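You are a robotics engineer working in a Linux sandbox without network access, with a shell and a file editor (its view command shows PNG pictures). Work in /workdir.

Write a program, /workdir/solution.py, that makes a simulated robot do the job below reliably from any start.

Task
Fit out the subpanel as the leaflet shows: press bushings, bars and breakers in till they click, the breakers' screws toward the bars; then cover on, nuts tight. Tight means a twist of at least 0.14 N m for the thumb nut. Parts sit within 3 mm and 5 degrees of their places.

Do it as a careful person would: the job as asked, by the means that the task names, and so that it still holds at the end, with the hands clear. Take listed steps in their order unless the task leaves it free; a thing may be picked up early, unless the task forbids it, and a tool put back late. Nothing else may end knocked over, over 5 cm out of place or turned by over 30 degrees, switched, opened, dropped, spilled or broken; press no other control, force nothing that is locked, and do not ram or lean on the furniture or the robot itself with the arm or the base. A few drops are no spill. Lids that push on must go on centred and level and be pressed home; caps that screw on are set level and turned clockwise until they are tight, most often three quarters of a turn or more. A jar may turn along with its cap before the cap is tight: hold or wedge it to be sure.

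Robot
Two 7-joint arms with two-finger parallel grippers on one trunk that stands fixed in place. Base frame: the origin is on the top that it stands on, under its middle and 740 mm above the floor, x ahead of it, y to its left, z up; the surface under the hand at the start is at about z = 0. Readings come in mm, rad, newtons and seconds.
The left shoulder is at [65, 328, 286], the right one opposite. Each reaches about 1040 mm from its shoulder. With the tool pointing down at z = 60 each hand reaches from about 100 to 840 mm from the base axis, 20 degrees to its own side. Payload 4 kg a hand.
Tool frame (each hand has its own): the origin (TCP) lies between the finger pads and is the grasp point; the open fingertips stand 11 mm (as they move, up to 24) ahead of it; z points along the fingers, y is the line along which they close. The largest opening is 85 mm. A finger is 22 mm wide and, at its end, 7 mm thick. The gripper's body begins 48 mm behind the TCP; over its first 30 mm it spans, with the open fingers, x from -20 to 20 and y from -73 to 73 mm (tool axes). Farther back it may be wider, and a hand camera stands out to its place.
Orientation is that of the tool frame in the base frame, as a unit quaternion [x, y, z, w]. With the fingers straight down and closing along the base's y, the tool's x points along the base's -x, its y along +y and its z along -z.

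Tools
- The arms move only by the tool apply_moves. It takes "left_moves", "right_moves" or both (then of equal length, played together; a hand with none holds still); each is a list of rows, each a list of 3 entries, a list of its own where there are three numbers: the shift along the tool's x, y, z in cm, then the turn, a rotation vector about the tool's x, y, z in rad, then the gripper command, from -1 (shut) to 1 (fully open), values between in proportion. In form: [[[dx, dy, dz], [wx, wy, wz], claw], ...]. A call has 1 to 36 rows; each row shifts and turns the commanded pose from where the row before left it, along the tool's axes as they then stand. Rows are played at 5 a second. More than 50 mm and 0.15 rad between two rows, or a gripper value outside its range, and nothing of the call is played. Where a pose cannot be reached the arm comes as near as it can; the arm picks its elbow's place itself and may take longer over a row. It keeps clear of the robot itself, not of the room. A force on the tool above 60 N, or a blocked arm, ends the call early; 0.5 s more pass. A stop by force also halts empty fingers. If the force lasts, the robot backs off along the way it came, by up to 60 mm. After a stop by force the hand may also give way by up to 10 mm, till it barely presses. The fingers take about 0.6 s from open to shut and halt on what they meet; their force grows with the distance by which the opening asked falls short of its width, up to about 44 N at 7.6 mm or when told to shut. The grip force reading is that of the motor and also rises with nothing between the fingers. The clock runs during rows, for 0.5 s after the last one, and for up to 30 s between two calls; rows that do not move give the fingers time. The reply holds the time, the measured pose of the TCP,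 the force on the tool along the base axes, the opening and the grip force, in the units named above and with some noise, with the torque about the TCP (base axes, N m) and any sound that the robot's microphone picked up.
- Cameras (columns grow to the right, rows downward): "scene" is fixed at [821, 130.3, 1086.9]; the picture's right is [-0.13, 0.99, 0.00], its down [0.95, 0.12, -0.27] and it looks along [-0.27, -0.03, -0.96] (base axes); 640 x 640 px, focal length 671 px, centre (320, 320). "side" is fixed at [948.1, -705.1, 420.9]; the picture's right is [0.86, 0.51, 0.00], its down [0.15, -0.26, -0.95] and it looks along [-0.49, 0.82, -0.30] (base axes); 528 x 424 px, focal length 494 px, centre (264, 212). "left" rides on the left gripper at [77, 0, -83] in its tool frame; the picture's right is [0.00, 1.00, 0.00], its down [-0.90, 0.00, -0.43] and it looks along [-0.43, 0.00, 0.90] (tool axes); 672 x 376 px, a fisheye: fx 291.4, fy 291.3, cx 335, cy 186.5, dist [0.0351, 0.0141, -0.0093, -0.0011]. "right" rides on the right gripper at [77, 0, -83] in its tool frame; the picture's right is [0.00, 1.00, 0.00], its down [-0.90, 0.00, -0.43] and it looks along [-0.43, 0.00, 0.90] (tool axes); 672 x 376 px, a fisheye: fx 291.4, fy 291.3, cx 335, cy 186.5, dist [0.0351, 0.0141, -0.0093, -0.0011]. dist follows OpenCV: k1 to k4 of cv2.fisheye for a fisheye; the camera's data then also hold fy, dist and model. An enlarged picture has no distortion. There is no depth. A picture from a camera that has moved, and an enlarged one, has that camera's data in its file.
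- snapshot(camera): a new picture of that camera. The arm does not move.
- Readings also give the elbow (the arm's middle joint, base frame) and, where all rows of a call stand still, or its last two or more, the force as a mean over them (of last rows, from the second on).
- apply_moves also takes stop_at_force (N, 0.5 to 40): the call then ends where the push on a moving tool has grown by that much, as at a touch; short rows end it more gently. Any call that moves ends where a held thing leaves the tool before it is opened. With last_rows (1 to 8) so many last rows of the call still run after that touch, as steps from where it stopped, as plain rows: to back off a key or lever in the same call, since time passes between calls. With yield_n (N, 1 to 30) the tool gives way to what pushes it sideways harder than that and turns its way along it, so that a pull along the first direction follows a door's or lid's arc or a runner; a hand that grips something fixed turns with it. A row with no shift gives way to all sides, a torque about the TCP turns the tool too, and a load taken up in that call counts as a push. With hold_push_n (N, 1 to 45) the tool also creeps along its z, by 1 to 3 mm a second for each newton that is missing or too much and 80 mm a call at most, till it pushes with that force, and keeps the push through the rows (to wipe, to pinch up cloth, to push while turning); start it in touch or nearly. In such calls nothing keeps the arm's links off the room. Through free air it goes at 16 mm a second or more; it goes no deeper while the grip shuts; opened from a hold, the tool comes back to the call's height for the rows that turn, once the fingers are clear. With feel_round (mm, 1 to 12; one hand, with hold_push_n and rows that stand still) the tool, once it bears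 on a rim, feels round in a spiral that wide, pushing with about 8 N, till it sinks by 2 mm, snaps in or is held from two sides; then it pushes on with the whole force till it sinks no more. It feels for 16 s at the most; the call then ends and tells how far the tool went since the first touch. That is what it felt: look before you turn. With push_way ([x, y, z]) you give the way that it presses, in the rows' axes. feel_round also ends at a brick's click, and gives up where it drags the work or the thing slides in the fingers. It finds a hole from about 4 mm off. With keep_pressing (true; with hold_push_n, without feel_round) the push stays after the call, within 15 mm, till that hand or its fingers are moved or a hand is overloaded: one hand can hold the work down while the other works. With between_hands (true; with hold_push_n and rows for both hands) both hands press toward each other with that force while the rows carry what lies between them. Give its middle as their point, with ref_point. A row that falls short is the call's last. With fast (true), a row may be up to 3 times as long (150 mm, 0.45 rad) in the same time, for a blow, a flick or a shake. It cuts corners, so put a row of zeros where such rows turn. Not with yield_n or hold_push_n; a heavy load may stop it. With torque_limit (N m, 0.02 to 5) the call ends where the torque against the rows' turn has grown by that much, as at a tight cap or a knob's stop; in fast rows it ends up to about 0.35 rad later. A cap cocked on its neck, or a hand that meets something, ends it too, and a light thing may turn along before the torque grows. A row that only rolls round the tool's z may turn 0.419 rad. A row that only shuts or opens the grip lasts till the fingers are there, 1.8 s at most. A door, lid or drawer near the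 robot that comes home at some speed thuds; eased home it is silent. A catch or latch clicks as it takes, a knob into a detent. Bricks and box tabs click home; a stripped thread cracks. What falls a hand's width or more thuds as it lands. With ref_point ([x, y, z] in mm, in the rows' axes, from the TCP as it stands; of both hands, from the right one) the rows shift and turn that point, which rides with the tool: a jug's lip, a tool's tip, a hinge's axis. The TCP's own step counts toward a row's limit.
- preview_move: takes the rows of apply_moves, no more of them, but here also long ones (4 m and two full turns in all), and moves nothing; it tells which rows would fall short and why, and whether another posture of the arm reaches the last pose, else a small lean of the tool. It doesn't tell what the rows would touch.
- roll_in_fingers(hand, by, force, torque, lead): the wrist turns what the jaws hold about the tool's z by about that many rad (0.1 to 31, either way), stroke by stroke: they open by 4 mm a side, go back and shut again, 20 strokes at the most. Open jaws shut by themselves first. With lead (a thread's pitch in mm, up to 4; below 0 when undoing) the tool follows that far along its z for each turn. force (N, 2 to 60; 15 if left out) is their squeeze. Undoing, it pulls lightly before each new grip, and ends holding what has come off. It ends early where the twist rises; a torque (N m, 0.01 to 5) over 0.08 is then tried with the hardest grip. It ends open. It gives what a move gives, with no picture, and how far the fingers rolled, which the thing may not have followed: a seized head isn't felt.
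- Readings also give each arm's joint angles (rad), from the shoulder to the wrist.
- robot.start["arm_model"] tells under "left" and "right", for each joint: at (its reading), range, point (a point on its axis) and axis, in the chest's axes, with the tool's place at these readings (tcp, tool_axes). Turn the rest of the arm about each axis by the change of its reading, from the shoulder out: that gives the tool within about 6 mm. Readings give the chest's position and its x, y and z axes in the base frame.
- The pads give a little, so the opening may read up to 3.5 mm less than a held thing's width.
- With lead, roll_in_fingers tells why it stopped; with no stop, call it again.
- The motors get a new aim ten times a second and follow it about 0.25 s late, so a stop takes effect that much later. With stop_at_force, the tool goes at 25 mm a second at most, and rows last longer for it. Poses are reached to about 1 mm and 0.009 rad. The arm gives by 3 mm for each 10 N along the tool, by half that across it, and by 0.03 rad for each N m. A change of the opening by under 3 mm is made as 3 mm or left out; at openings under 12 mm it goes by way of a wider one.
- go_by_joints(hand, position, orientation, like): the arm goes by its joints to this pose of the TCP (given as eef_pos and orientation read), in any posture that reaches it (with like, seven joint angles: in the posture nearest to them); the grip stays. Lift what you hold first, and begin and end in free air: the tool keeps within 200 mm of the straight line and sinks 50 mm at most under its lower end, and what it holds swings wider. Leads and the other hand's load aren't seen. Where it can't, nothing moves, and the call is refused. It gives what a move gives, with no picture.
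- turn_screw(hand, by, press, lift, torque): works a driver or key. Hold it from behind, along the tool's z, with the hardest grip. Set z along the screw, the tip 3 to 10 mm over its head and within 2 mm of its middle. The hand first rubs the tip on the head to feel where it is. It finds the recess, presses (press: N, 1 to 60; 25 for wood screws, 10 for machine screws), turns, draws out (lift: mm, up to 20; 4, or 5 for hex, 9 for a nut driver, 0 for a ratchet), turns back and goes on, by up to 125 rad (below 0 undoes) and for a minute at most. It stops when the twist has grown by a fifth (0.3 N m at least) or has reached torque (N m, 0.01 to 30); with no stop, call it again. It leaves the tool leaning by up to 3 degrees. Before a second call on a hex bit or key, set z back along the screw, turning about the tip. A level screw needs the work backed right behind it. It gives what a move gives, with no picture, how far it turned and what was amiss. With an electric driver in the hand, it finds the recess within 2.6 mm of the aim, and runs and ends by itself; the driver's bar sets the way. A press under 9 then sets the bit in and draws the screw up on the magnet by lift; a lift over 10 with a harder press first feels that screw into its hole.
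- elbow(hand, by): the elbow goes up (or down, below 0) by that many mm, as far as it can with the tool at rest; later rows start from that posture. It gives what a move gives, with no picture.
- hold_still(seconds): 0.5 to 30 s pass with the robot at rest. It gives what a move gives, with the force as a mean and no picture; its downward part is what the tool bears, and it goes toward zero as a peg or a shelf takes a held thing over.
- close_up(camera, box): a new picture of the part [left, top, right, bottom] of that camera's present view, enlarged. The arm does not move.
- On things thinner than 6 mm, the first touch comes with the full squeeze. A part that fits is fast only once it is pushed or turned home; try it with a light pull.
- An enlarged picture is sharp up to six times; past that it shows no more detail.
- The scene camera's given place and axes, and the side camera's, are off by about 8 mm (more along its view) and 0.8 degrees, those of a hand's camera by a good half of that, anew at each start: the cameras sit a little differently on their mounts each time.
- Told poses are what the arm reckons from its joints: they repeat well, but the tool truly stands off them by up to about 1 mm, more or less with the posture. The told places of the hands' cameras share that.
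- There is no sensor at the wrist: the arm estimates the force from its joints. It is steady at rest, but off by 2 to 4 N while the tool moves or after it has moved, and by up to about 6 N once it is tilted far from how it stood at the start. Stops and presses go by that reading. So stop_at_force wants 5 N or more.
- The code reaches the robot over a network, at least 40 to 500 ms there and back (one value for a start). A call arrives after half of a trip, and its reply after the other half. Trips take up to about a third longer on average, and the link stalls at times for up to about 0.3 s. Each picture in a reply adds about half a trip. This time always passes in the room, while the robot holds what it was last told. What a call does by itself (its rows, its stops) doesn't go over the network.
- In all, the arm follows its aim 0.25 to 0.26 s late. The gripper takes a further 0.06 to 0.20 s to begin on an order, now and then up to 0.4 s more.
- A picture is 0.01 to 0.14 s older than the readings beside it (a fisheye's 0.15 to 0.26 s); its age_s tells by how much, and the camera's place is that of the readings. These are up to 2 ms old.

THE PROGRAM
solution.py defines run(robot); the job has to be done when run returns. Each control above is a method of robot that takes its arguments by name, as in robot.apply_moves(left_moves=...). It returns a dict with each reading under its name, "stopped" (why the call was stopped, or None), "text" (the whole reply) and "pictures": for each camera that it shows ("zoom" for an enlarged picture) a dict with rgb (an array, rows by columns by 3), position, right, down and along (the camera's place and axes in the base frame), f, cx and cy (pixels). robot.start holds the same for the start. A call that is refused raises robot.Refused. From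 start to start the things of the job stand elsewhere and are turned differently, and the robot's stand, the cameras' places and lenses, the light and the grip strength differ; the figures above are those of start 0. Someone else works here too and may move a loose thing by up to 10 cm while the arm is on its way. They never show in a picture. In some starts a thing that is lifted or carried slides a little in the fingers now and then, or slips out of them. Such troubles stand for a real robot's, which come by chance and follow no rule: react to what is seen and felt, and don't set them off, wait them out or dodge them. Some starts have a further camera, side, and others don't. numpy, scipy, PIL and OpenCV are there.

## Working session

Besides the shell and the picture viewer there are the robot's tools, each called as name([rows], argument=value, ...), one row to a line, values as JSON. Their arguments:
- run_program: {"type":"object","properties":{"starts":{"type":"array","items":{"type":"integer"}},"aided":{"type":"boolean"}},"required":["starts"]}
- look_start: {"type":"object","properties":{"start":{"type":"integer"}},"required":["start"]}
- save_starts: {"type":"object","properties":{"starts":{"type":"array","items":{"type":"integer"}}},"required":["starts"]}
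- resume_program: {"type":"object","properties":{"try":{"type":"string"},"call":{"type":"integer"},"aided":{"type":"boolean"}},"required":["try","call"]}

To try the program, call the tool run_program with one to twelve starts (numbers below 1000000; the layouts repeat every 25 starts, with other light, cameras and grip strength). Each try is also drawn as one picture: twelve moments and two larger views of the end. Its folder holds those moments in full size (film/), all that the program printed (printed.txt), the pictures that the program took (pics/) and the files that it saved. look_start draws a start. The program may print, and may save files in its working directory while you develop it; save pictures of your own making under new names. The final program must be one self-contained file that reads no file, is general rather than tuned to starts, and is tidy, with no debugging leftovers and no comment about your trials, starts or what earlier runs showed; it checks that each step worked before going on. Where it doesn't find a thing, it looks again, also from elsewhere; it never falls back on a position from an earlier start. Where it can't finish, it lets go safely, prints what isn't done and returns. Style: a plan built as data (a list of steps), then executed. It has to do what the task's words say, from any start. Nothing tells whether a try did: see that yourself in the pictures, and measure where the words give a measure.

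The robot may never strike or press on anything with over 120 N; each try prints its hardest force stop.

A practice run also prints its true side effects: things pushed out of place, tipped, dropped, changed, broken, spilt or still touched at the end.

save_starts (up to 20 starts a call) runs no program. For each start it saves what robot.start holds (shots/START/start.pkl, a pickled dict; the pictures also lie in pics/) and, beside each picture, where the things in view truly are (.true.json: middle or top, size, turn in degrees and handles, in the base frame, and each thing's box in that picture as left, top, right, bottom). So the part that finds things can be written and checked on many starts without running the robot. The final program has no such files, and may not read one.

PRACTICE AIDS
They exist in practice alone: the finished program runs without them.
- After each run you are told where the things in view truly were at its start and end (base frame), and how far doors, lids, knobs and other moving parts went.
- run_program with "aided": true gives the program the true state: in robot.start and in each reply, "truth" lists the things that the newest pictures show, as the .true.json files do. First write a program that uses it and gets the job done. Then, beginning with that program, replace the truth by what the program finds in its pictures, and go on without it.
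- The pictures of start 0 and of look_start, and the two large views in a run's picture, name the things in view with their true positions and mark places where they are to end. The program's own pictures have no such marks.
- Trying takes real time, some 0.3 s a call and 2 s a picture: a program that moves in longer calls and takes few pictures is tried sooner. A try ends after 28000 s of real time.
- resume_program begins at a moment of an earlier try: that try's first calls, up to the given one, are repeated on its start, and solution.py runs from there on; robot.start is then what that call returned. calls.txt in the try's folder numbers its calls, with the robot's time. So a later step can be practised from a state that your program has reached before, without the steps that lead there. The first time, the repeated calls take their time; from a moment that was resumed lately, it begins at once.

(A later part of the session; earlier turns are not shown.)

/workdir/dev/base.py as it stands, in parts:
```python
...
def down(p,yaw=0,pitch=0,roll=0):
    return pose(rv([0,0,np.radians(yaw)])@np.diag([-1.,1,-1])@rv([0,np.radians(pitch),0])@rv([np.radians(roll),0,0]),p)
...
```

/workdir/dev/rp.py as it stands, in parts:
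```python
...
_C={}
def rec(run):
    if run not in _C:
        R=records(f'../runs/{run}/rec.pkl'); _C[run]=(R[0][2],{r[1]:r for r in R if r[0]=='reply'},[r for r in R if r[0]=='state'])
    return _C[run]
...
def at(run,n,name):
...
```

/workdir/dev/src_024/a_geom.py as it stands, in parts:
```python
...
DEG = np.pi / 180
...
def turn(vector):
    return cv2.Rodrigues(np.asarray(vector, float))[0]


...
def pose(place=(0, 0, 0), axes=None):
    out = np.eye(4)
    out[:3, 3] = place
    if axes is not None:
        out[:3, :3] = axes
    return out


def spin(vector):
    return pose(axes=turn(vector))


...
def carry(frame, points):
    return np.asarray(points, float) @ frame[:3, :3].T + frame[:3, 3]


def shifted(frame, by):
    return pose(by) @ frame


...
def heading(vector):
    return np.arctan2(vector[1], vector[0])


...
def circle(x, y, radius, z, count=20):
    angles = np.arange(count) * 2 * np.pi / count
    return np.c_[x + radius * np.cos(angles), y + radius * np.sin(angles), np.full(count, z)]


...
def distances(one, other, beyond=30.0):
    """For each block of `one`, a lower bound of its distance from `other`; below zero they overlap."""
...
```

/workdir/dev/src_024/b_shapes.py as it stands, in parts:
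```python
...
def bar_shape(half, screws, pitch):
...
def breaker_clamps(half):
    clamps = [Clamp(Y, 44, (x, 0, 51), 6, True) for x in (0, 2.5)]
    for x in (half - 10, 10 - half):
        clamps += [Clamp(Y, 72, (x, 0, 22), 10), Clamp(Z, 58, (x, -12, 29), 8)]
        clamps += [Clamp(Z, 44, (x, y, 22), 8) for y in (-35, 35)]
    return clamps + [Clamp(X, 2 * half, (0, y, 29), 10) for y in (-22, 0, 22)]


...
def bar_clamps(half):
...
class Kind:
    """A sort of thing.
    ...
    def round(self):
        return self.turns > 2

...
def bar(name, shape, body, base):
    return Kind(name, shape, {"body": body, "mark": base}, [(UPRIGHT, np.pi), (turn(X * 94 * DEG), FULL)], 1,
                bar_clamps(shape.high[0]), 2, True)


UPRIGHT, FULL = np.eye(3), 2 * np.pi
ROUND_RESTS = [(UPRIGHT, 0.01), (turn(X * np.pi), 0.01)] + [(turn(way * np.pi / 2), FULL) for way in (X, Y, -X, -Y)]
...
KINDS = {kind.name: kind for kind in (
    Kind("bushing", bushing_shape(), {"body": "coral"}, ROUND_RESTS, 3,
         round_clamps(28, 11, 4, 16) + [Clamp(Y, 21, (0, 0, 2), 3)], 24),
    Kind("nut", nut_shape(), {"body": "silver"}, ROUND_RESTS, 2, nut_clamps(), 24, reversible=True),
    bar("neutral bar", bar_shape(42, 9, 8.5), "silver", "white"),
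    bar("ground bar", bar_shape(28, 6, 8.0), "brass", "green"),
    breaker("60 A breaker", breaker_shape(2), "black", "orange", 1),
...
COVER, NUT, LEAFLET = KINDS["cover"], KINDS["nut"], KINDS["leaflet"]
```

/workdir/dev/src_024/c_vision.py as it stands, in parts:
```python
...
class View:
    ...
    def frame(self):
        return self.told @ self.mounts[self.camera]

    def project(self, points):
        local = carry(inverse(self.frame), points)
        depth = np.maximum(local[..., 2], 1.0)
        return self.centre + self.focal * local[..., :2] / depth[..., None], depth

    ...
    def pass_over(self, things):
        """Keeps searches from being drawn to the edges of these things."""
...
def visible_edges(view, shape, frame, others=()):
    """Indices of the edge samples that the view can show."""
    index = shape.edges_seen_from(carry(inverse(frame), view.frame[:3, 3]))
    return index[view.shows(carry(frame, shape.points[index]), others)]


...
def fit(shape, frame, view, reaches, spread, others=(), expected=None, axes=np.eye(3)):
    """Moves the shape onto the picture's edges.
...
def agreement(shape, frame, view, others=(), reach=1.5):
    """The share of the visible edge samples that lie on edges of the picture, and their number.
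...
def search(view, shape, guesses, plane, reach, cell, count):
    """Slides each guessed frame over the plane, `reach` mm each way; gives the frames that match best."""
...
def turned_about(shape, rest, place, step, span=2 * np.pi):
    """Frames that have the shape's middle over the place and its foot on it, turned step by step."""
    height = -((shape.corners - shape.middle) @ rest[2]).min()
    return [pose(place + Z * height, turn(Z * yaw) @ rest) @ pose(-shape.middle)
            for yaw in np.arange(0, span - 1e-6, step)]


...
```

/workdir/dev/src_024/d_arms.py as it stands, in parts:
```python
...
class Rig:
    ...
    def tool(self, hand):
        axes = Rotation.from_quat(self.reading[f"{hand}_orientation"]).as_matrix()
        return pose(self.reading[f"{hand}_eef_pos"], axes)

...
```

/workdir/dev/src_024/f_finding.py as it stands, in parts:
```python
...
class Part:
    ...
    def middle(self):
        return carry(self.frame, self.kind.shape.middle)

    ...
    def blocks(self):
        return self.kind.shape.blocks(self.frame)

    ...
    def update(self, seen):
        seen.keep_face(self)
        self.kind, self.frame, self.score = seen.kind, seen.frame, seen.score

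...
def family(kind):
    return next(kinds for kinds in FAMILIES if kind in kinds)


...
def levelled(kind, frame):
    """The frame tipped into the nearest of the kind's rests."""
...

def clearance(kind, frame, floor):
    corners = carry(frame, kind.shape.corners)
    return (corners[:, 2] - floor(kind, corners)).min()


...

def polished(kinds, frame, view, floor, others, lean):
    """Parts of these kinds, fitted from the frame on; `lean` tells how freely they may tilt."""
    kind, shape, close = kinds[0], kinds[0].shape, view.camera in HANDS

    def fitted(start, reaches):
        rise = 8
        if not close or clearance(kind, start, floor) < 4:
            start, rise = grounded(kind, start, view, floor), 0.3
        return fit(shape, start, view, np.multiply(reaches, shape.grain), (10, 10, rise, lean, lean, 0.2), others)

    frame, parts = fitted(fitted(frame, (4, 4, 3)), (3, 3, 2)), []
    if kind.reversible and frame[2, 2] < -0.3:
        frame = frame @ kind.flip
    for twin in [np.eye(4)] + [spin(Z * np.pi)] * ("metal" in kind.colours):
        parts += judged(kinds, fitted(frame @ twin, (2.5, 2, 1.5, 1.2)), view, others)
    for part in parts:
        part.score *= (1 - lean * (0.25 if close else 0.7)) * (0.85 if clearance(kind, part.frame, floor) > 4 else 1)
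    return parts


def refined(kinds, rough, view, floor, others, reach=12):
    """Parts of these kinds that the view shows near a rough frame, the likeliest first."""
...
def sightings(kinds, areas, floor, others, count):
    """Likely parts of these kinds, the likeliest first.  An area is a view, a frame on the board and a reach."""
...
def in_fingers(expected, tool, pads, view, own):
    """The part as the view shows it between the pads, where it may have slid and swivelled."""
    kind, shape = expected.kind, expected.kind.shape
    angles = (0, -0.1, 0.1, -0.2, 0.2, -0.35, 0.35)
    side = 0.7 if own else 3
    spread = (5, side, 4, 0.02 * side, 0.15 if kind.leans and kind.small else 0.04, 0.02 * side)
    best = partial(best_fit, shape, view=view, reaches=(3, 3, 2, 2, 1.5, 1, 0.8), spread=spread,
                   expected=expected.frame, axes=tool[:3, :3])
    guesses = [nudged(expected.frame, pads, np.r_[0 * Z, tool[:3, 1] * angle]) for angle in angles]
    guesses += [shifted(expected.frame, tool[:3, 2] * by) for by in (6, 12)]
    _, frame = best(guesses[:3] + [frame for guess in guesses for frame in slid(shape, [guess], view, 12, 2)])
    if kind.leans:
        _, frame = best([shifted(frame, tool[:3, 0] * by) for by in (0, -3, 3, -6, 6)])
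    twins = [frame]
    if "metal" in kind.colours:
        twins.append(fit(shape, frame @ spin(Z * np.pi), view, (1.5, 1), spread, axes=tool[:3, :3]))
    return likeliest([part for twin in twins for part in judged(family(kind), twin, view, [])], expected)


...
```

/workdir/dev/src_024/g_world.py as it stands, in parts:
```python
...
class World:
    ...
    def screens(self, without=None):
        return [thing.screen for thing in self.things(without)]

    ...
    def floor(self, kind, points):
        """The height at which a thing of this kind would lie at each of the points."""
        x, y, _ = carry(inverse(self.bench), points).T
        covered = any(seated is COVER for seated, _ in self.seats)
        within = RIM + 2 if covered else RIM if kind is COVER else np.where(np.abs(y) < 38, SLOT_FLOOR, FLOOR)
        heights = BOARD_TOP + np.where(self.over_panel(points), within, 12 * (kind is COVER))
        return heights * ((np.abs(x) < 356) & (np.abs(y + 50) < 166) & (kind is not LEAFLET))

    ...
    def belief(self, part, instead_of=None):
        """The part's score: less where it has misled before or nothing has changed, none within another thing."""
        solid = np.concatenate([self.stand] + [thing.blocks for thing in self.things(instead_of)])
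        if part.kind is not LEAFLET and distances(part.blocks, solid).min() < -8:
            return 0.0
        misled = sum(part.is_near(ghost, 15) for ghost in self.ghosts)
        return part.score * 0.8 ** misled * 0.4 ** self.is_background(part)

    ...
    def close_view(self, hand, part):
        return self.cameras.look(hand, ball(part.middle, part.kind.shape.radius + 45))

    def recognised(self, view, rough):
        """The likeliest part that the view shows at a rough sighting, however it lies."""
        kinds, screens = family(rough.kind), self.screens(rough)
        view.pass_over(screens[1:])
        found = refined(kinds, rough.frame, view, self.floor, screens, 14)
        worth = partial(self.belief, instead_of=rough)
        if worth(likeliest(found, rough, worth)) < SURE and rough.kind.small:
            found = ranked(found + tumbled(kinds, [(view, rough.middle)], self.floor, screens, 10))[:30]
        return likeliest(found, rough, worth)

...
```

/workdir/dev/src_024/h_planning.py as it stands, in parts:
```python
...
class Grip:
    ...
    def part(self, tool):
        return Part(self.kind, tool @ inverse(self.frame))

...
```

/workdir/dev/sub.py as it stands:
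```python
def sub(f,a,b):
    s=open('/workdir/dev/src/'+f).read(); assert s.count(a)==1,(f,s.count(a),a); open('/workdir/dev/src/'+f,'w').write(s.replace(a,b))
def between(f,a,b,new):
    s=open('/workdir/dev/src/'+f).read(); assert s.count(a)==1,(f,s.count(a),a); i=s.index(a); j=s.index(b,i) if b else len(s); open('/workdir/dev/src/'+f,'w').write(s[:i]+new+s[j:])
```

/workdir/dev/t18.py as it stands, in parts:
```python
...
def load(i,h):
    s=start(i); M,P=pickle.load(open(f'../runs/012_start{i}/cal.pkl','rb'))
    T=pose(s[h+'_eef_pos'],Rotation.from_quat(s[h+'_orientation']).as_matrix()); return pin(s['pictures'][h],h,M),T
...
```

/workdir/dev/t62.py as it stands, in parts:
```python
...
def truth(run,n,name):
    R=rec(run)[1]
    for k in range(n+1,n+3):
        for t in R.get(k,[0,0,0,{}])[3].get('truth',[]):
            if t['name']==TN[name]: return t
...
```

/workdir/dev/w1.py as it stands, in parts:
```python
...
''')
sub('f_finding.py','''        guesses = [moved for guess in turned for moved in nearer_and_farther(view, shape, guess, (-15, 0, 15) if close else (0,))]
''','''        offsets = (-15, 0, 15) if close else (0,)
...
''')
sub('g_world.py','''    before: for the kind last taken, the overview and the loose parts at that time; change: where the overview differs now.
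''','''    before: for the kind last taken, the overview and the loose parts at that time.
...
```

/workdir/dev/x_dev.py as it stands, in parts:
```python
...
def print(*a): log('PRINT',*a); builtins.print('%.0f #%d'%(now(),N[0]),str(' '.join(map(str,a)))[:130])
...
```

```bash
cd /workdir/dev; grep -n "def edges_seen_from" -A14 src/a_geom.py; grep -n "^def breaker(" -A8 src/b_shapes.py; cat t47.py; cat > t65.py <<'EOF'
# all inspect / discover moments: estimate vs truth.  usage: t65.py out.pkl regex
from rp import *
from rp import _C
import sys,re
runs=sorted(r for r in os.listdir('../runs') if re.match(sys.argv[2],r))
TN={'neutral terminal bar':'neutral bar','ground terminal bar':'ground bar','cable bushing':'bushing','thumb nut':'nut','double breaker':'60 A breaker','grey single breaker':'20 A breaker','black single breaker':'15 A breaker','white single breaker':'30 A breaker'}
out={}
for run in runs:
    for r in rec(run)[2]:
        if r[2] not in('inspect','discover'): continue
        n=r[1]; j=at(run,n,r[2]); hand,part=j.args
        if not part.score or not part.kind.small: continue
        if len(sys.argv)>3 and sys.argv[3] not in part.kind.name: continue
        try: view=j.world.close_view(hand,part)
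        except (AssertionError,KeyError): continue
        T=[t for t in rec(run)[1][n+1][3].get('truth',[]) if t['name'] in TN and KINDS[TN[t['name']]] in family(part.kind) and np.linalg.norm(part.middle-t['centre'])<30]
        t0=time.process_time(); s=j.world.recognised(view,part); b=j.world.belief(s,part)
        o=dict(kind=s.kind.name,score=s.score,belief=b,cpu=time.process_time()-t0,true=None,frame=s.frame,what=r[2])
        if T:
            t=min(T,key=lambda t:np.linalg.norm(s.middle-t['centre'])); e=s.middle-t['centre']; tilt=np.degrees(np.arccos(s.frame[2,2])); tt=t['tilt']
            if s.kind is NUT: tilt,tt=min(tilt,180-tilt),min(tt,180-tt)
            o.update(true=TN[t['name']],e=e,tilt=tilt,tt=tt,bad=bool(np.hypot(*e[:2])>6 or abs(e[2])>3.5 or abs(tilt-tt)>10 or TN[t['name']]!=s.kind.name))
        out[run,n]=o
    _C.clear()
pickle.dump(out,open(sys.argv[1],'wb'))
EOF
cat > r65.sh <<'EOF'
(OMP_NUM_THREADS=1 python t65.py $1_a.pkl '02(3|2_start(2|14))' $2 & OMP_NUM_THREADS=1 python t65.py $1_b.pkl '02[4-9]' $2; wait)
python - $1 <<'E'
import pickle,sys,numpy as np
np.set_printoptions(precision=1,suppress=True)
O={**pickle.load(open(sys.argv[1]+'_a.pkl','rb')),**pickle.load(open(sys.argv[1]+'_b.pkl','rb'))}
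for k in sorted({o['kind'] for o in O.values()}):
    g=[o for o in O.values() if o['kind']==k and o['true'] and not o['bad']]; s=[o['score'] for o in g]
    print(k,'good',len(g),'score p5/50',np.percentile(s,[5,50]).round(2).tolist(),'cpu %.1f'%np.mean([o['cpu'] for o in g]),'bad',sum(o['kind']==k and bool(o['true']) and o['bad'] for o in O.values()),'| none there:',sorted(round(float(o['belief']),2) for o in O.values() if o['kind']==k and not o['true'])[-4:])
for key,o in O.items():
    if o['true'] and o['bad']: print(key[0][2:],key[1],o['what'][:3],o['true'][:4],o['kind'][:4],o['e'],'tilt %d/%d s%.2f'%(o['tilt'],o['tt'],o['score']))
E
EOF
time bash r65.sh base
```

```text
203:    def edges_seen_from(self, eye):
204-        sight = unit(eye - self.points)
205-        left, right = (self.left * sight).sum(1), (self.right * sight).sum(1)
206-        facing = np.where(self.smooth, left * right < 0, np.maximum(left, right) > 0.03)
207-        index = np.flatnonzero(facing & (np.abs((self.tangents * sight).sum(1)) < 0.95))
208-        return index[~self.hides(np.eye(4), eye, self.points[index])]
209-
210-    def blocks(self, frame):
211-        """The boxes round the solids, as rows of centre, half sizes and axes."""
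212-        rows = np.empty((len(self.boxes), 15))
213-        rows[:, :3], rows[:, 3:6], rows[:, 6:] = carry(frame, self.centres), self.halves, frame[:3, :3].ravel()
214-        return rows
215-
216-
217-def outside(points, blocks):
253:def breaker(name, shape, body, toggle, count):
254-    rests = [(UPRIGHT, FULL), (turn(Y * np.pi / 2), FULL), (turn(-Y * np.pi / 2), FULL)]
255-    return Kind(name, shape, {"body": body, "mark": toggle, "metal": "brass"}, rests, count,
256-                breaker_clamps(shape.high[0]), leans=True)
257-
258-
259-def bar(name, shape, body, base):
260-    return Kind(name, shape, {"body": body, "mark": base}, [(UPRIGHT, np.pi), (turn(X * 94 * DEG), FULL)], 1,
261-                bar_clamps(shape.high[0]), 2, True)
"""first survey on recorded pictures, against the truth"""
from rp import *
import rp
def first_views(run):
    if run.startswith('012'):
        M,P=pickle.load(open(f'../runs/{run}/cal.pkl','rb')); D=[d for d in records(f'../runs/{run}/data.pkl') if isinstance(d,dict) and d.get('cam')=='scene']
        vs=[view_of(d,M) for d in D]; i=int(run.split('start')[1]); j=Job(type('R',(),dict(start=start(i)))); j.cameras.mounts.update(M); j.world.panel=j.world.bench=P
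        ov=[v for v in vs if v.focal<900][-1]; return j,ov,[v for v in vs[-16:] if v.focal>900],truth(i)
    n=moments(run,'survey')[0]; j=at(run,n,'survey'); R=rec(run)[1]; vs=[]; T={}
    for k in range(n+1,n+40):
        p=R[k][3].get('pictures')
        if not p: break
        vs.append(View('scene',list(reply(run,k)['pictures'].values())[0],j.cameras.mounts)); pass
    T={tuple(t['centre']):t for k in range(1,n+12) for t in R[k][3].get('truth',[])}
    return j,[v for v in vs if v.focal<900][0],[v for v in vs if v.focal>900],list(T.values())
NAME={'bushing':'bushing','nut':'nut','neutral bar':'neutral','ground bar':'ground','60 A breaker':'double','30 A breaker':'white','20 A breaker':'grey','15 A breaker':'black s','cover':'cover','tray':'tray','leaflet':'leaflet'}
if __name__=='__main__':
  for run in sys.argv[1:]:
    try: j,ov,vs,T=first_views(run)
    except Exception as e: print(run,'skip',repr(e)); continue
    W=j.world; j.cameras.overview=lambda:ov
    j.cameras.look=lambda c,pts:min(vs,key=lambda v:np.linalg.norm(v.project(pts)[0].mean(0)-v.size/2))
    t=time.time(); W.survey(); o=[]
    for p in W.loose:
        d=min([np.linalg.norm(p.middle-t_['centre']) for t_ in T if NAME[p.kind.name] in t_['name']]+[99])
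        if p.kind.name=='tray': o.append('tray %.2f %s'%(p.score,carry(inverse(W.bench),p.middle).round()[:2]))
        elif p.kind is LEAFLET: o.append('leaf %.2f %.0f'%(p.score,d))
        elif d>6 and T: o.append('WRONG %s %.2f %.0f'%(p.kind.name,p.score,d))
    dist=lambda p:min([np.linalg.norm(p.middle-t_['centre']) for t_ in T if NAME[p.kind.name] in t_['name']]+[99])
    print(run,[x for x in o if 'WRONG' in x],'; '.join('%s x%d: %s'%(k.name[:7],W.missing(k),' '.join('%.2f/%.0f'%(p.score,dist(p)) for p in W.leads_to(k))) for k in KINDS.values() if W.missing(k)),flush=True); rp._C.clear()
15 A breaker good 88 score p5/50 [0.49, 0.7] cpu 1.0 bad 2 | none there: [0.0, 0.0, 0.0, 0.0]
20 A breaker good 83 score p5/50 [0.58, 0.7] cpu 0.7 bad 0 | none there: [0.38, 0.39, 0.4, 0.4]
30 A breaker good 48 score p5/50 [0.58, 0.74] cpu 0.6 bad 1 | none there: [0.45, 0.47, 0.5, 0.69]
60 A breaker good 25 score p5/50 [0.53, 0.73] cpu 1.0 bad 1 | none there: [0.51, 0.84]
bushing good 92 score p5/50 [0.55, 0.81] cpu 0.2 bad 1 | none there: [0.46]
ground bar good 71 score p5/50 [0.66, 0.86] cpu 0.4 bad 1 | none there: [0.2]
neutral bar good 35 score p5/50 [0.6, 0.74] cpu 0.5 bad 20 | none there: [0.38, 0.45]
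nut good 58 score p5/50 [0.59, 0.68] cpu 0.1 bad 0 | none there: [0.38, 0.49, 0.49, 0.52]
2_start14 147 dis bush bush [-0.1  0.1  3.6] tilt 0/0 s0.88
2_start14 575 dis 15 A 15 A [12.7 61.9  3.8] tilt 126/0 s0.45
2_start14 580 ins 15 A 15 A [-0.7 -5.7 -4.3] tilt 90/90 s0.67
2_start2 849 dis 30 A 30 A [31.6 18.  -0.2] tilt 148/0 s0.44
2_start20 359 ins 60 A 60 A [-1.2 -3.4 -5. ] tilt 88/90 s0.55
3_start12 170 ins neut neut [ 0.8 -0.5  4. ] tilt 98/94 s0.73
3_start13 43 dis neut neut [ 6.6 -1.1  7.7] tilt 104/94 s0.56
3_start15 159 ins neut neut [2.5 0.1 3.9] tilt 94/94 s0.68
3_start24 274 dis grou grou [2.5 0.2 1. ] tilt 83/94 s0.79
4_start25 49 dis neut neut [3.8 3.  3.8] tilt 173/0 s0.67
4_start25 159 ins neut neut [4.8 2.8 3.3] tilt 167/0 s0.57
4_start26 44 dis neut neut [ 0.7 -0.4 -4. ] tilt 94/0 s0.44
4_start26 114 dis neut neut [2.5 5.  7.9] tilt 114/0 s0.55
4_start26 150 dis neut neut [1.3 3.6 7. ] tilt 122/0 s0.57
4_start26 152 ins neut neut [1.  3.3 6.5] tilt 127/0 s0.55
4_start26 172 dis neut neut [ 7.1  2.9 13.3] tilt 120/0 s0.56
4_start26 178 ins neut neut [15.9 -7.1 12.7] tilt 154/0 s0.68
4_start26 180 ins neut neut [15.4 -7.6 13.2] tilt 156/0 s0.61
4_start26 204 dis neut neut [ 14.  -10.3   8.1] tilt 162/0 s0.51
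4_start26 209 ins neut neut [15.8 -4.4 16.9] tilt 147/0 s0.68
4_start26 211 ins neut neut [ 1.1  7.1 24.2] tilt 134/0 s0.58
4_start26 213 ins neut neut [-4.8  9.4 29. ] tilt 118/0 s0.63
4_start26 241 dis neut neut [ 6.3  9.7 21.4] tilt 117/0 s0.51
4_start26 257 ins neut neut [-0.8  1.9  8.1] tilt 165/0 s0.64
4_start26 259 ins neut neut [-1.   2.2  7.4] tilt 168/0 s0.70
4_start26 261 ins neut neut [-1.8  0.8  4.4] tilt 173/0 s0.67
real	4m51.257s
user	8m6.797s
sys	0m1.572s
```

```bash
cd /workdir/dev; cat > w2.py <<'EOF'
from sub import *
sub('b_shapes.py','bar_shape(42, 9, 8.5), "silver", "white")','bar_shape(42, 9, 8.5), "silver", "silver")')
sub('f_finding.py','''def polished(kinds''','''def supported(part, floor, others):
    """Whether the part could stay as it lies: on its own footing, or at a step or another thing."""
    points = carry(part.frame, part.kind.shape.points)
    below = floor(part.kind, points)
    footing = points[points[:, 2] - below < 3] - part.middle
    if np.ptp(below) > 0 or (len(footing) and (footing @ circle(0, 0, 1, 0, 16).T).max(0).min() > 1):
        return True
    return any(distances(part.blocks, shape.blocks(frame)).min() < 3 for shape, frame, _ in others)


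def polished(kinds''')
sub('f_finding.py','''    for part in parts:
        part.score *= (1 - lean * (0.25 if close else 0.7)) * (0.85 if clearance(kind, part.frame, floor) > 4 else 1)
    return parts
''','''    oddities = sum((clearance(kind, frame, floor) > 4, not supported(parts[0], floor, others)))
    for part in parts:
        part.score *= (1 - lean * (0.25 if close else 0.7)) * 0.85 ** oddities
    return parts
'''.replace('clearance(kind, frame, floor)','clearance(kind, parts[0].frame, floor)'))
sub('g_world.py','''        found = refined(kinds, rough.frame, view, self.floor, screens, 14)
''','''        found = refined(kinds, rough.frame, view, self.floor, screens, 14)
        found += sightings(kinds, [(view, pose(rough.middle, self.bench[:3, :3]), 20)], self.floor, screens, 3)
''')
EOF
python w2.py; time bash r65.sh n1 neutral
```

```text
neutral bar good 47 score p5/50 [0.65, 0.74] cpu 1.5 bad 8 | none there: [0.33, 0.39]
3_start15 159 ins neut neut [ 3.3 -2.   3.5] tilt 94/94 s0.69
4_start26 114 dis neut neut [-0.9  0.2 -4.1] tilt 93/0 s0.54
4_start26 150 dis neut neut [1.3 3.6 7. ] tilt 122/0 s0.48
4_start26 172 dis neut neut [ 7.1  2.9 13.3] tilt 120/0 s0.48
4_start26 180 ins neut neut [14.5 -9.  10.9] tilt 159/0 s0.56
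4_start26 204 dis neut neut [ 0.3  2.  -1.6] tilt 108/0 s0.57
4_start26 211 ins neut neut [ 1.1  7.1 24.2] tilt 134/0 s0.49
4_start26 241 dis neut neut [-0.2  0.2 -4.2] tilt 93/0 s0.54
real	1m25.580s
user	2m12.113s
sys	0m0.993s
```

```bash
cd /workdir/dev; cat > t66.py <<'EOF'
from rp import *
K=KINDS['neutral bar']; shape=K.shape
for run,n,name in [('024_start26',114,'discover'),('024_start26',150,'discover'),('024_start26',180,'inspect'),('024_start26',211,'inspect'),('024_start26',241,'discover')]:
    j=at(run,n,name); hand,part=j.args; view=j.world.close_view(hand,part); W=j.world; oth=W.screens(part); view.pass_over(oth[1:])
    t=[t for t in rec(run)[1][n+1][3]['truth'] if t['name'].startswith('neutral')][0]
    f=pose(np.r_[t['centre'][:2],14],turn(Z*t['yaw']*DEG))
    print(n,'rough off',part.middle-t['centre'],'true hyp',[round(p.score,2) for p in refined([K],f,view,W.floor,oth,8)][:2])
    centre=pose(part.middle,W.bench[:3,:3]); place=np.r_[centre[:2,3],14]
    for step,cell in((6,2),(3,1.5)):
      for rest,span in K.rests:
        guesses=turned_about(shape,centre[:3,:3]@rest,place,step*shape.grain/shape.radius,span); plane=pose(carry(guesses[-1],shape.middle),centre[:3,:3])
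        pk=search(view,shape,guesses,plane,20,cell*shape.grain,3)
        print('    ',shape.grain,step,len(guesses),[('%.2f'%s,(carry(fr,shape.middle)-t['centre']).round().tolist(),round((heading(fr[:3,0])/DEG-t['yaw']+90)%180-90),'%.2f'%refined([K],fr,view,W.floor,oth)[0].score) for s,fr in pk])
EOF
OMP_NUM_THREADS=1 python t66.py; sed -n 184,192p src/c_vision.py; grep -n "grain" src/a_geom.py
```

```text
114 rough off [2.3 4.9 8.1] true hyp [np.float64(0.79), np.float64(0.76)]
     1.0 6 23 [('0.57', [2.0, 8.0, -1.0], 0, '0.39'), ('0.53', [-1.0, 5.0, -1.0], -7, '0.40'), ('0.25', [1.0, 1.0, -1.0], 24, '0.31')]
     1.0 6 46 [('0.67', [-0.0, 2.0, -4.0], 1, '0.54'), ('0.65', [1.0, 1.0, -4.0], 0, '0.49'), ('0.24', [-2.0, 1.0, -4.0], 24, '0.29')]
     1.0 3 46 [('0.55', [4.0, 7.0, -1.0], 0, '0.38'), ('0.53', [1.0, 8.0, -1.0], -3, '0.42'), ('0.24', [0.0, 1.0, -1.0], 24, '0.33')]
     1.0 3 92 [('0.65', [-1.0, 2.0, -4.0], 1, '0.55'), ('0.62', [0.0, 1.0, -4.0], 0, '0.50'), ('0.24', [-2.0, 3.0, -4.0], 24, '0.30')]
150 rough off [2.5 5.  7.9] true hyp [np.float64(0.77), np.float64(0.73)]
     1.0 6 23 [('0.59', [4.0, 6.0, -1.0], 0, '0.41'), ('0.55', [-0.0, 5.0, -1.0], -7, '0.39'), ('0.24', [-0.0, 2.0, -1.0], 24, '0.32')]
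     1.0 6 46 [('0.65', [-0.0, 2.0, -4.0], 1, '0.52'), ('0.63', [-0.0, -1.0, -4.0], 0, '0.49'), ('0.25', [-2.0, -2.0, -4.0], 24, '0.33')]
     1.0 3 46 [('0.53', [-1.0, -0.0, -1.0], 0, '0.77'), ('0.53', [4.0, 6.0, -1.0], -3, '0.37'), ('0.22', [0.0, 1.0, -1.0], 24, '0.33')]
     1.0 3 92 [('0.64', [0.0, 1.0, -4.0], 1, '0.52'), ('0.64', [-1.0, -0.0, -4.0], 0, '0.49'), ('0.23', [-2.0, 1.0, -4.0], 24, '0.33')]
180 rough off [15.9 -7.1 12.7] true hyp [np.float64(0.76), np.float64(0.72)]
     1.0 6 23 [('0.54', [12.0, -0.0, -1.0], -2, '0.37'), ('0.53', [4.0, 4.0, -1.0], -9, '0.37'), ('0.22', [2.0, -2.0, -1.0], 22, '0.33')]
     1.0 6 46 [('0.60', [3.0, -0.0, -4.0], -1, '0.55'), ('0.57', [3.0, -0.0, -4.0], -2, '0.51'), ('0.23', [0.0, -11.0, -4.0], 22, '0.28')]
     1.0 3 46 [('0.54', [12.0, -1.0, -1.0], -2, '0.45'), ('0.50', [11.0, 0.0, -1.0], -5, '0.45'), ('0.38', [26.0, -21.0, -1.0], 6, '0.43')]
     1.0 3 92 [('0.57', [3.0, -1.0, -4.0], -1, '0.54'), ('0.55', [2.0, 0.0, -4.0], -2, '0.51'), ('0.34', [24.0, -16.0, -4.0], 10, '0.32')]
211 rough off [15.8 -4.4 16.9] true hyp [np.float64(0.78), np.float64(0.73)]
     1.0 6 23 [('0.59', [-1.0, -2.0, -1.0], -2, '0.78'), ('0.59', [-1.0, 1.0, -1.0], -9, '0.42'), ('0.24', [-3.0, 5.0, -1.0], 22, '0.29')]
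     1.0 6 46 [('0.68', [-1.0, 1.0, -4.0], -2, '0.54'), ('0.67', [0.0, -0.0, -4.0], -1, '0.48'), ('0.25', [-3.0, 3.0, -4.0], 22, '0.31')]
     1.0 3 46 [('0.58', [-2.0, 1.0, -1.0], 2, '0.76'), ('0.57', [2.0, 5.0, -1.0], -5, '0.43'), ('0.30', [16.0, -15.0, -1.0], -21, '0.31')]
     1.0 3 92 [('0.64', [-0.0, 1.0, -4.0], 2, '0.55'), ('0.62', [1.0, -0.0, -4.0], -1, '0.42'), ('0.20', [-2.0, 5.0, -4.0], 26, '0.29')]
241 rough off [-1.5  1.7 -4.1] true hyp [np.float64(0.76), np.float64(0.73)]
     1.0 6 23 [('0.57', [4.0, 7.0, -1.0], -2, '0.40'), ('0.51', [-0.0, 6.0, -1.0], -9, '0.41'), ('0.26', [3.0, 0.0, -1.0], 22, '0.33')]
     1.0 6 46 [('0.64', [1.0, 2.0, -4.0], -1, '0.54'), ('0.61', [-0.0, 0.0, -4.0], -2, '0.48'), ('0.25', [4.0, 5.0, -4.0], 22, '0.31')]
     1.0 3 46 [('0.54', [6.0, 7.0, -1.0], 2, '0.37'), ('0.51', [2.0, 3.0, -1.0], -5, '0.46'), ('0.22', [1.0, -0.0, -1.0], 26, '0.34')]
     1.0 3 92 [('0.61', [1.0, 2.0, -4.0], -1, '0.54'), ('0.58', [-1.0, 2.0, -4.0], 2, '0.47'), ('0.23', [4.0, 5.0, -4.0], 22, '0.31')]
            shift = plane[:3, :2] @ [columns[k] - half, rows[k] - half] * cell
            peaks.append((score[rows[k], columns[k]] / 100 / (len(index) + 8), shift, guess))
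    best = []
    for score, shift, guess in sorted(peaks, key=lambda peak: -peak[0])[:40 * count]:
        rivals = [other for _, moved, other in best if np.linalg.norm(moved - shift) < 0.4 * shape.radius]
        if len(best) < count and len(rivals) < 4 and all(gap(guess, other)[1] > 0.4 for other in rivals):
            best.append((score, shift, guess))
    return [(score, shifted(guess, shift)) for score, shift, guess in best]

184:        self.grain = 1.0 if self.radius < 80 else max(1.6, self.radius / 100)
```

```bash
cd /workdir/dev; sed -n 213,256p src/b_shapes.py; grep -n '"metal"' src/*.py
```

```text
@dataclass(eq=False)
class Kind:
    """A sort of thing.

    rests: the ways it comes to lie, the upright one first, each with the turn after which it repeats.
    turns: how many turns about its z leave it the same.  leans: whether it often lies tilted on something.
    reversible: whether it looks the same upside down.
    """
    name: str
    shape: Shape
    colours: dict
    rests: list
    count: int = 1
    clamps: list = field(default_factory=list)
    turns: int = 1
    leans: bool = False
    reversible: bool = False

    @property
    def small(self):
        return self.shape.radius < 80

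    @property
    def round(self):
        return self.turns > 2

    @cached_property
    def symmetries(self):
        return [spin(Z * FULL * k / self.turns) for k in range(self.turns)]

    @cached_property
    def flip(self):
        return pose(2 * self.shape.middle, turn(X * np.pi))

    @cached_property
    def aliases(self):
        """The turns that leave it the same and bring other sides to the fingers."""
        return self.symmetries[:max(1, self.turns // 2)]


def breaker(name, shape, body, toggle, count):
    rests = [(UPRIGHT, FULL), (turn(Y * np.pi / 2), FULL), (turn(-Y * np.pi / 2), FULL)]
    return Kind(name, shape, {"body": body, "mark": toggle, "metal": "brass"}, rests, count,
                breaker_clamps(shape.high[0]), leans=True)
src/b_shapes.py:59:        shape.paint("metal", (x - 5, -36.2, 20), (x + 5, -36.2, 34), -Y)
src/b_shapes.py:60:        shape.paint("metal", (x - 4.5, -33.5, 44.6), (x + 4.5, -24.5, 44.6), Z)
src/b_shapes.py:255:    return Kind(name, shape, {"body": body, "mark": toggle, "metal": "brass"}, rests, count,
src/f_finding.py:82:            score *= 1 - (0.15 if label == "metal" else 0.6) * (1 - match)
src/f_finding.py:162:    for twin in [np.eye(4)] + [spin(Z * np.pi)] * ("metal" in kind.colours):
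src/f_finding.py:246:    if "metal" in kind.colours:
```

```bash
cd /workdir/dev; cat > w3.py <<'EOF'
from sub import *
sub('b_shapes.py','''    reversible: whether it looks the same upside down.
''','''    reversible: whether it looks the same upside down.  twins: the moves after which it looks much the same.
''')
sub('b_shapes.py','''    reversible: bool = False
''','''    reversible: bool = False
    twins: list = field(default_factory=list)
''')
sub('b_shapes.py','breaker_clamps(shape.high[0]), leans=True)','breaker_clamps(shape.high[0]), leans=True, twins=[spin(Z * np.pi)])')
between('b_shapes.py','def bar(name','UPRIGHT, FULL =','''def bar(name, half, screws, pitch, body, base):
    rests = [(UPRIGHT, np.pi), (turn(X * 94 * DEG), FULL)]
    return Kind(name, bar_shape(half, screws, pitch), {"body": body, "mark": base}, rests, 1, bar_clamps(half), 2,
                leans=True, twins=[pose(X * pitch), pose(-X * pitch)])


''')
sub('b_shapes.py','bar_shape(42, 9, 8.5), "silver"','42, 9, 8.5, "silver"')
sub('b_shapes.py','bar_shape(28, 6, 8.0), "brass"','28, 6, 8.0, "brass"')
sub('f_finding.py','''    for twin in [np.eye(4)] + [spin(Z * np.pi)] * ("metal" in kind.colours):
''','''    for twin in [np.eye(4), *kind.twins]:
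''')
sub('f_finding.py','''    oddities = sum((clearance(kind, parts[0].frame, floor) > 4, not supported(parts[0], floor, others)))
    for part in parts:
''','''    for part in parts:
        oddities = int(clearance(kind, part.frame, floor) > 4) + (not supported(part, floor, others))
''')
sub('f_finding.py','''    twins = [frame]
    if "metal" in kind.colours:
        twins.append(fit(shape, frame @ spin(Z * np.pi), view, (1.5, 1), spread, axes=tool[:3, :3]))
''','''    twins = [frame] + [fit(shape, frame @ twin, view, (1.5, 1), spread, axes=tool[:3, :3]) for twin in kind.twins]
''')
EOF
python w3.py; time bash r65.sh n2 bar
```

```text
ground bar good 71 score p5/50 [0.66, 0.87] cpu 2.5 bad 1 | none there: [0.28]
neutral bar good 45 score p5/50 [0.65, 0.75] cpu 2.8 bad 10 | none there: [0.33, 0.39]
3_start15 159 ins neut neut [ 3.3 -2.   3.5] tilt 94/94 s0.69
3_start16 153 ins neut neut [-6.2 -5.2 -0. ] tilt 93/94 s0.75
3_start24 274 dis grou grou [2.5 0.2 1. ] tilt 83/94 s0.79
4_start26 114 dis neut neut [-0.9  0.2 -4.1] tilt 93/0 s0.54
4_start26 150 dis neut neut [1.3 3.6 7. ] tilt 122/0 s0.48
4_start26 172 dis neut neut [ 5.6 -5.9 -4.1] tilt 93/0 s0.44
4_start26 180 ins neut neut [14.5 -9.  10.9] tilt 159/0 s0.56
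4_start26 204 dis neut neut [ 0.3  2.  -1.6] tilt 108/0 s0.57
4_start26 211 ins neut neut [ 1.1  7.1 24.2] tilt 134/0 s0.49
4_start26 241 dis neut neut [ 6.2 -6.1 -4.1] tilt 94/0 s0.41
4_start30 159 ins neut neut [8.8 5.  0. ] tilt 93/94 s0.72
real	3m57.885s
user	6m46.276s
sys	0m1.367s
```

```bash
cd /workdir/dev; cat > t67.py <<'EOF'
from rp import *
cases=[('023_start15',159,'inspect'),('023_start16',153,'inspect'),('024_start30',159,'inspect'),('023_start12',170,'inspect')]
K=KINDS['neutral bar']; ims=[]
for run,n,name in cases:
    j=at(run,n,name); hand,part=j.args; view=j.world.close_view(hand,part); W=j.world
    t=[t for t in rec(run)[1][n+1][3]['truth'] if t['name'].startswith('neutral')][0]
    s=W.recognised(view,part); oth=W.screens(part)
    ps=refined([K],shifted(levelled(K,s.frame),t['centre']-s.middle),view,W.floor,oth,4)
    best=[p for p in ps if np.linalg.norm(p.middle-t['centre'])<3.5][0]
    print(run,n,'true hyp %.2f'%best.score,best.middle-t['centre'],agreement(K.shape,best.frame,view,oth,1.5),'chosen %.2f'%s.score,agreement(K.shape,s.frame,view,oth,1.5))
    c=view.project(best.middle[None])[0][0]; r=52*view.focal/view.project(best.middle[None])[1][0]
    row=[]
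    for p in (None,best,s):
        im=view.rgb.copy()
        if p:
            idx=visible_edges(view,K.shape,p.frame,oth); px,_=view.project(carry(p.frame,K.shape.points[idx]))
            for x,y in px: cv2.circle(im,(int(x),int(y)),1,(255,0,0),-1)
        row.append(np.array(Image.fromarray(im).crop((int(c[0]-r),int(c[1]-r),int(c[0]+r),int(c[1]+r))).resize((400,400))))
    ims.append(np.vstack(row))
Image.fromarray(np.hstack(ims)).save('a.png')
EOF
OMP_NUM_THREADS=1 python t67.py; sed -n 92,126p src/a_geom.py; sed -n 170,187p src/a_geom.py
```

```text
023_start15 159 true hyp 0.65 [ 2.3 -0.3  0.1] (np.float64(0.7857812872011884), 319) chosen 0.69 (np.float64(0.7278497870289431), 319)
023_start16 153 true hyp 0.74 [-0.4  1.1  0. ] (np.float64(0.9106700499167664), 316) chosen 0.75 (np.float64(0.7617285102927536), 319)
024_start30 159 true hyp 0.66 [ 2.9 -1.2  0.1] (np.float64(0.8460753738028395), 319) chosen 0.72 (np.float64(0.7264329077098849), 319)
023_start12 170 true hyp 0.78 [-0.4 -1.3 -0. ] (np.float64(0.8267645927046221), 433) chosen 0.78 (np.float64(0.8269163318337193), 433)
    angles = np.arange(count) * 2 * np.pi / count
    return np.c_[x + radius * np.cos(angles), y + radius * np.sin(angles), np.full(count, z)]


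def ball(centre, radius):
    return centre + radius * np.r_[np.eye(3), -np.eye(3)]


def backed(tool, by):
    return tool @ pose(-Z * by)


def tilt_of(tool):
    """How far the fingers point from straight down."""
    return np.arccos(np.clip(-tool[2, 2], -1, 1))


class Shape:
    """Convex solids with sample points on their edges and on their coloured faces."""

    def __init__(self, spacing=2.5):
        self.spacing = spacing
        self.solids, self.boxes, self.corners = [], [], []
        self._edges, self._patches = [], []

    def edge(self, a, b, left, right, smooth=False):
        count = max(1, int(np.linalg.norm(b - a) / self.spacing + 0.37))
        for share in (np.arange(count) + 0.5) / count:
            self._edges.append(np.r_[a + share * (b - a), unit(b - a), left, right, smooth])

    def outline(self, ring, normal=Z):
        for a, b in zip(ring, np.roll(ring, -1, 0)):
            self.edge(a, b, normal, normal)
        return self

        """Lets edges show that lie this far below the top of the last solid."""
        self.solids[-1][-1, 3] -= by
        return self

    def done(self):
        table = np.array(self._edges).reshape(-1, 13)
        self.points, self.tangents, self.left, self.right = (table[:, k:k + 3] for k in (0, 3, 6, 9))
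        self.smooth = table[:, 12] > 0
        self.labels = np.array([label for label, _ in self._patches])
        self.patches = np.array([row for _, row in self._patches]).reshape(-1, 6)
        self.corners = np.concatenate(self.corners)
        self.centres, self.halves = np.mean(self.boxes, 1), np.ptp(self.boxes, axis=1) / 2
        self.low, self.high = self.corners.min(0), self.corners.max(0)
        self.middle, self.radius = (self.low + self.high) / 2, np.linalg.norm(self.high - self.low) / 2
        self.grain = 1.0 if self.radius < 80 else max(1.6, self.radius / 100)
        return self

    def hides(self, frame, eye, points, margin=0.0):
```

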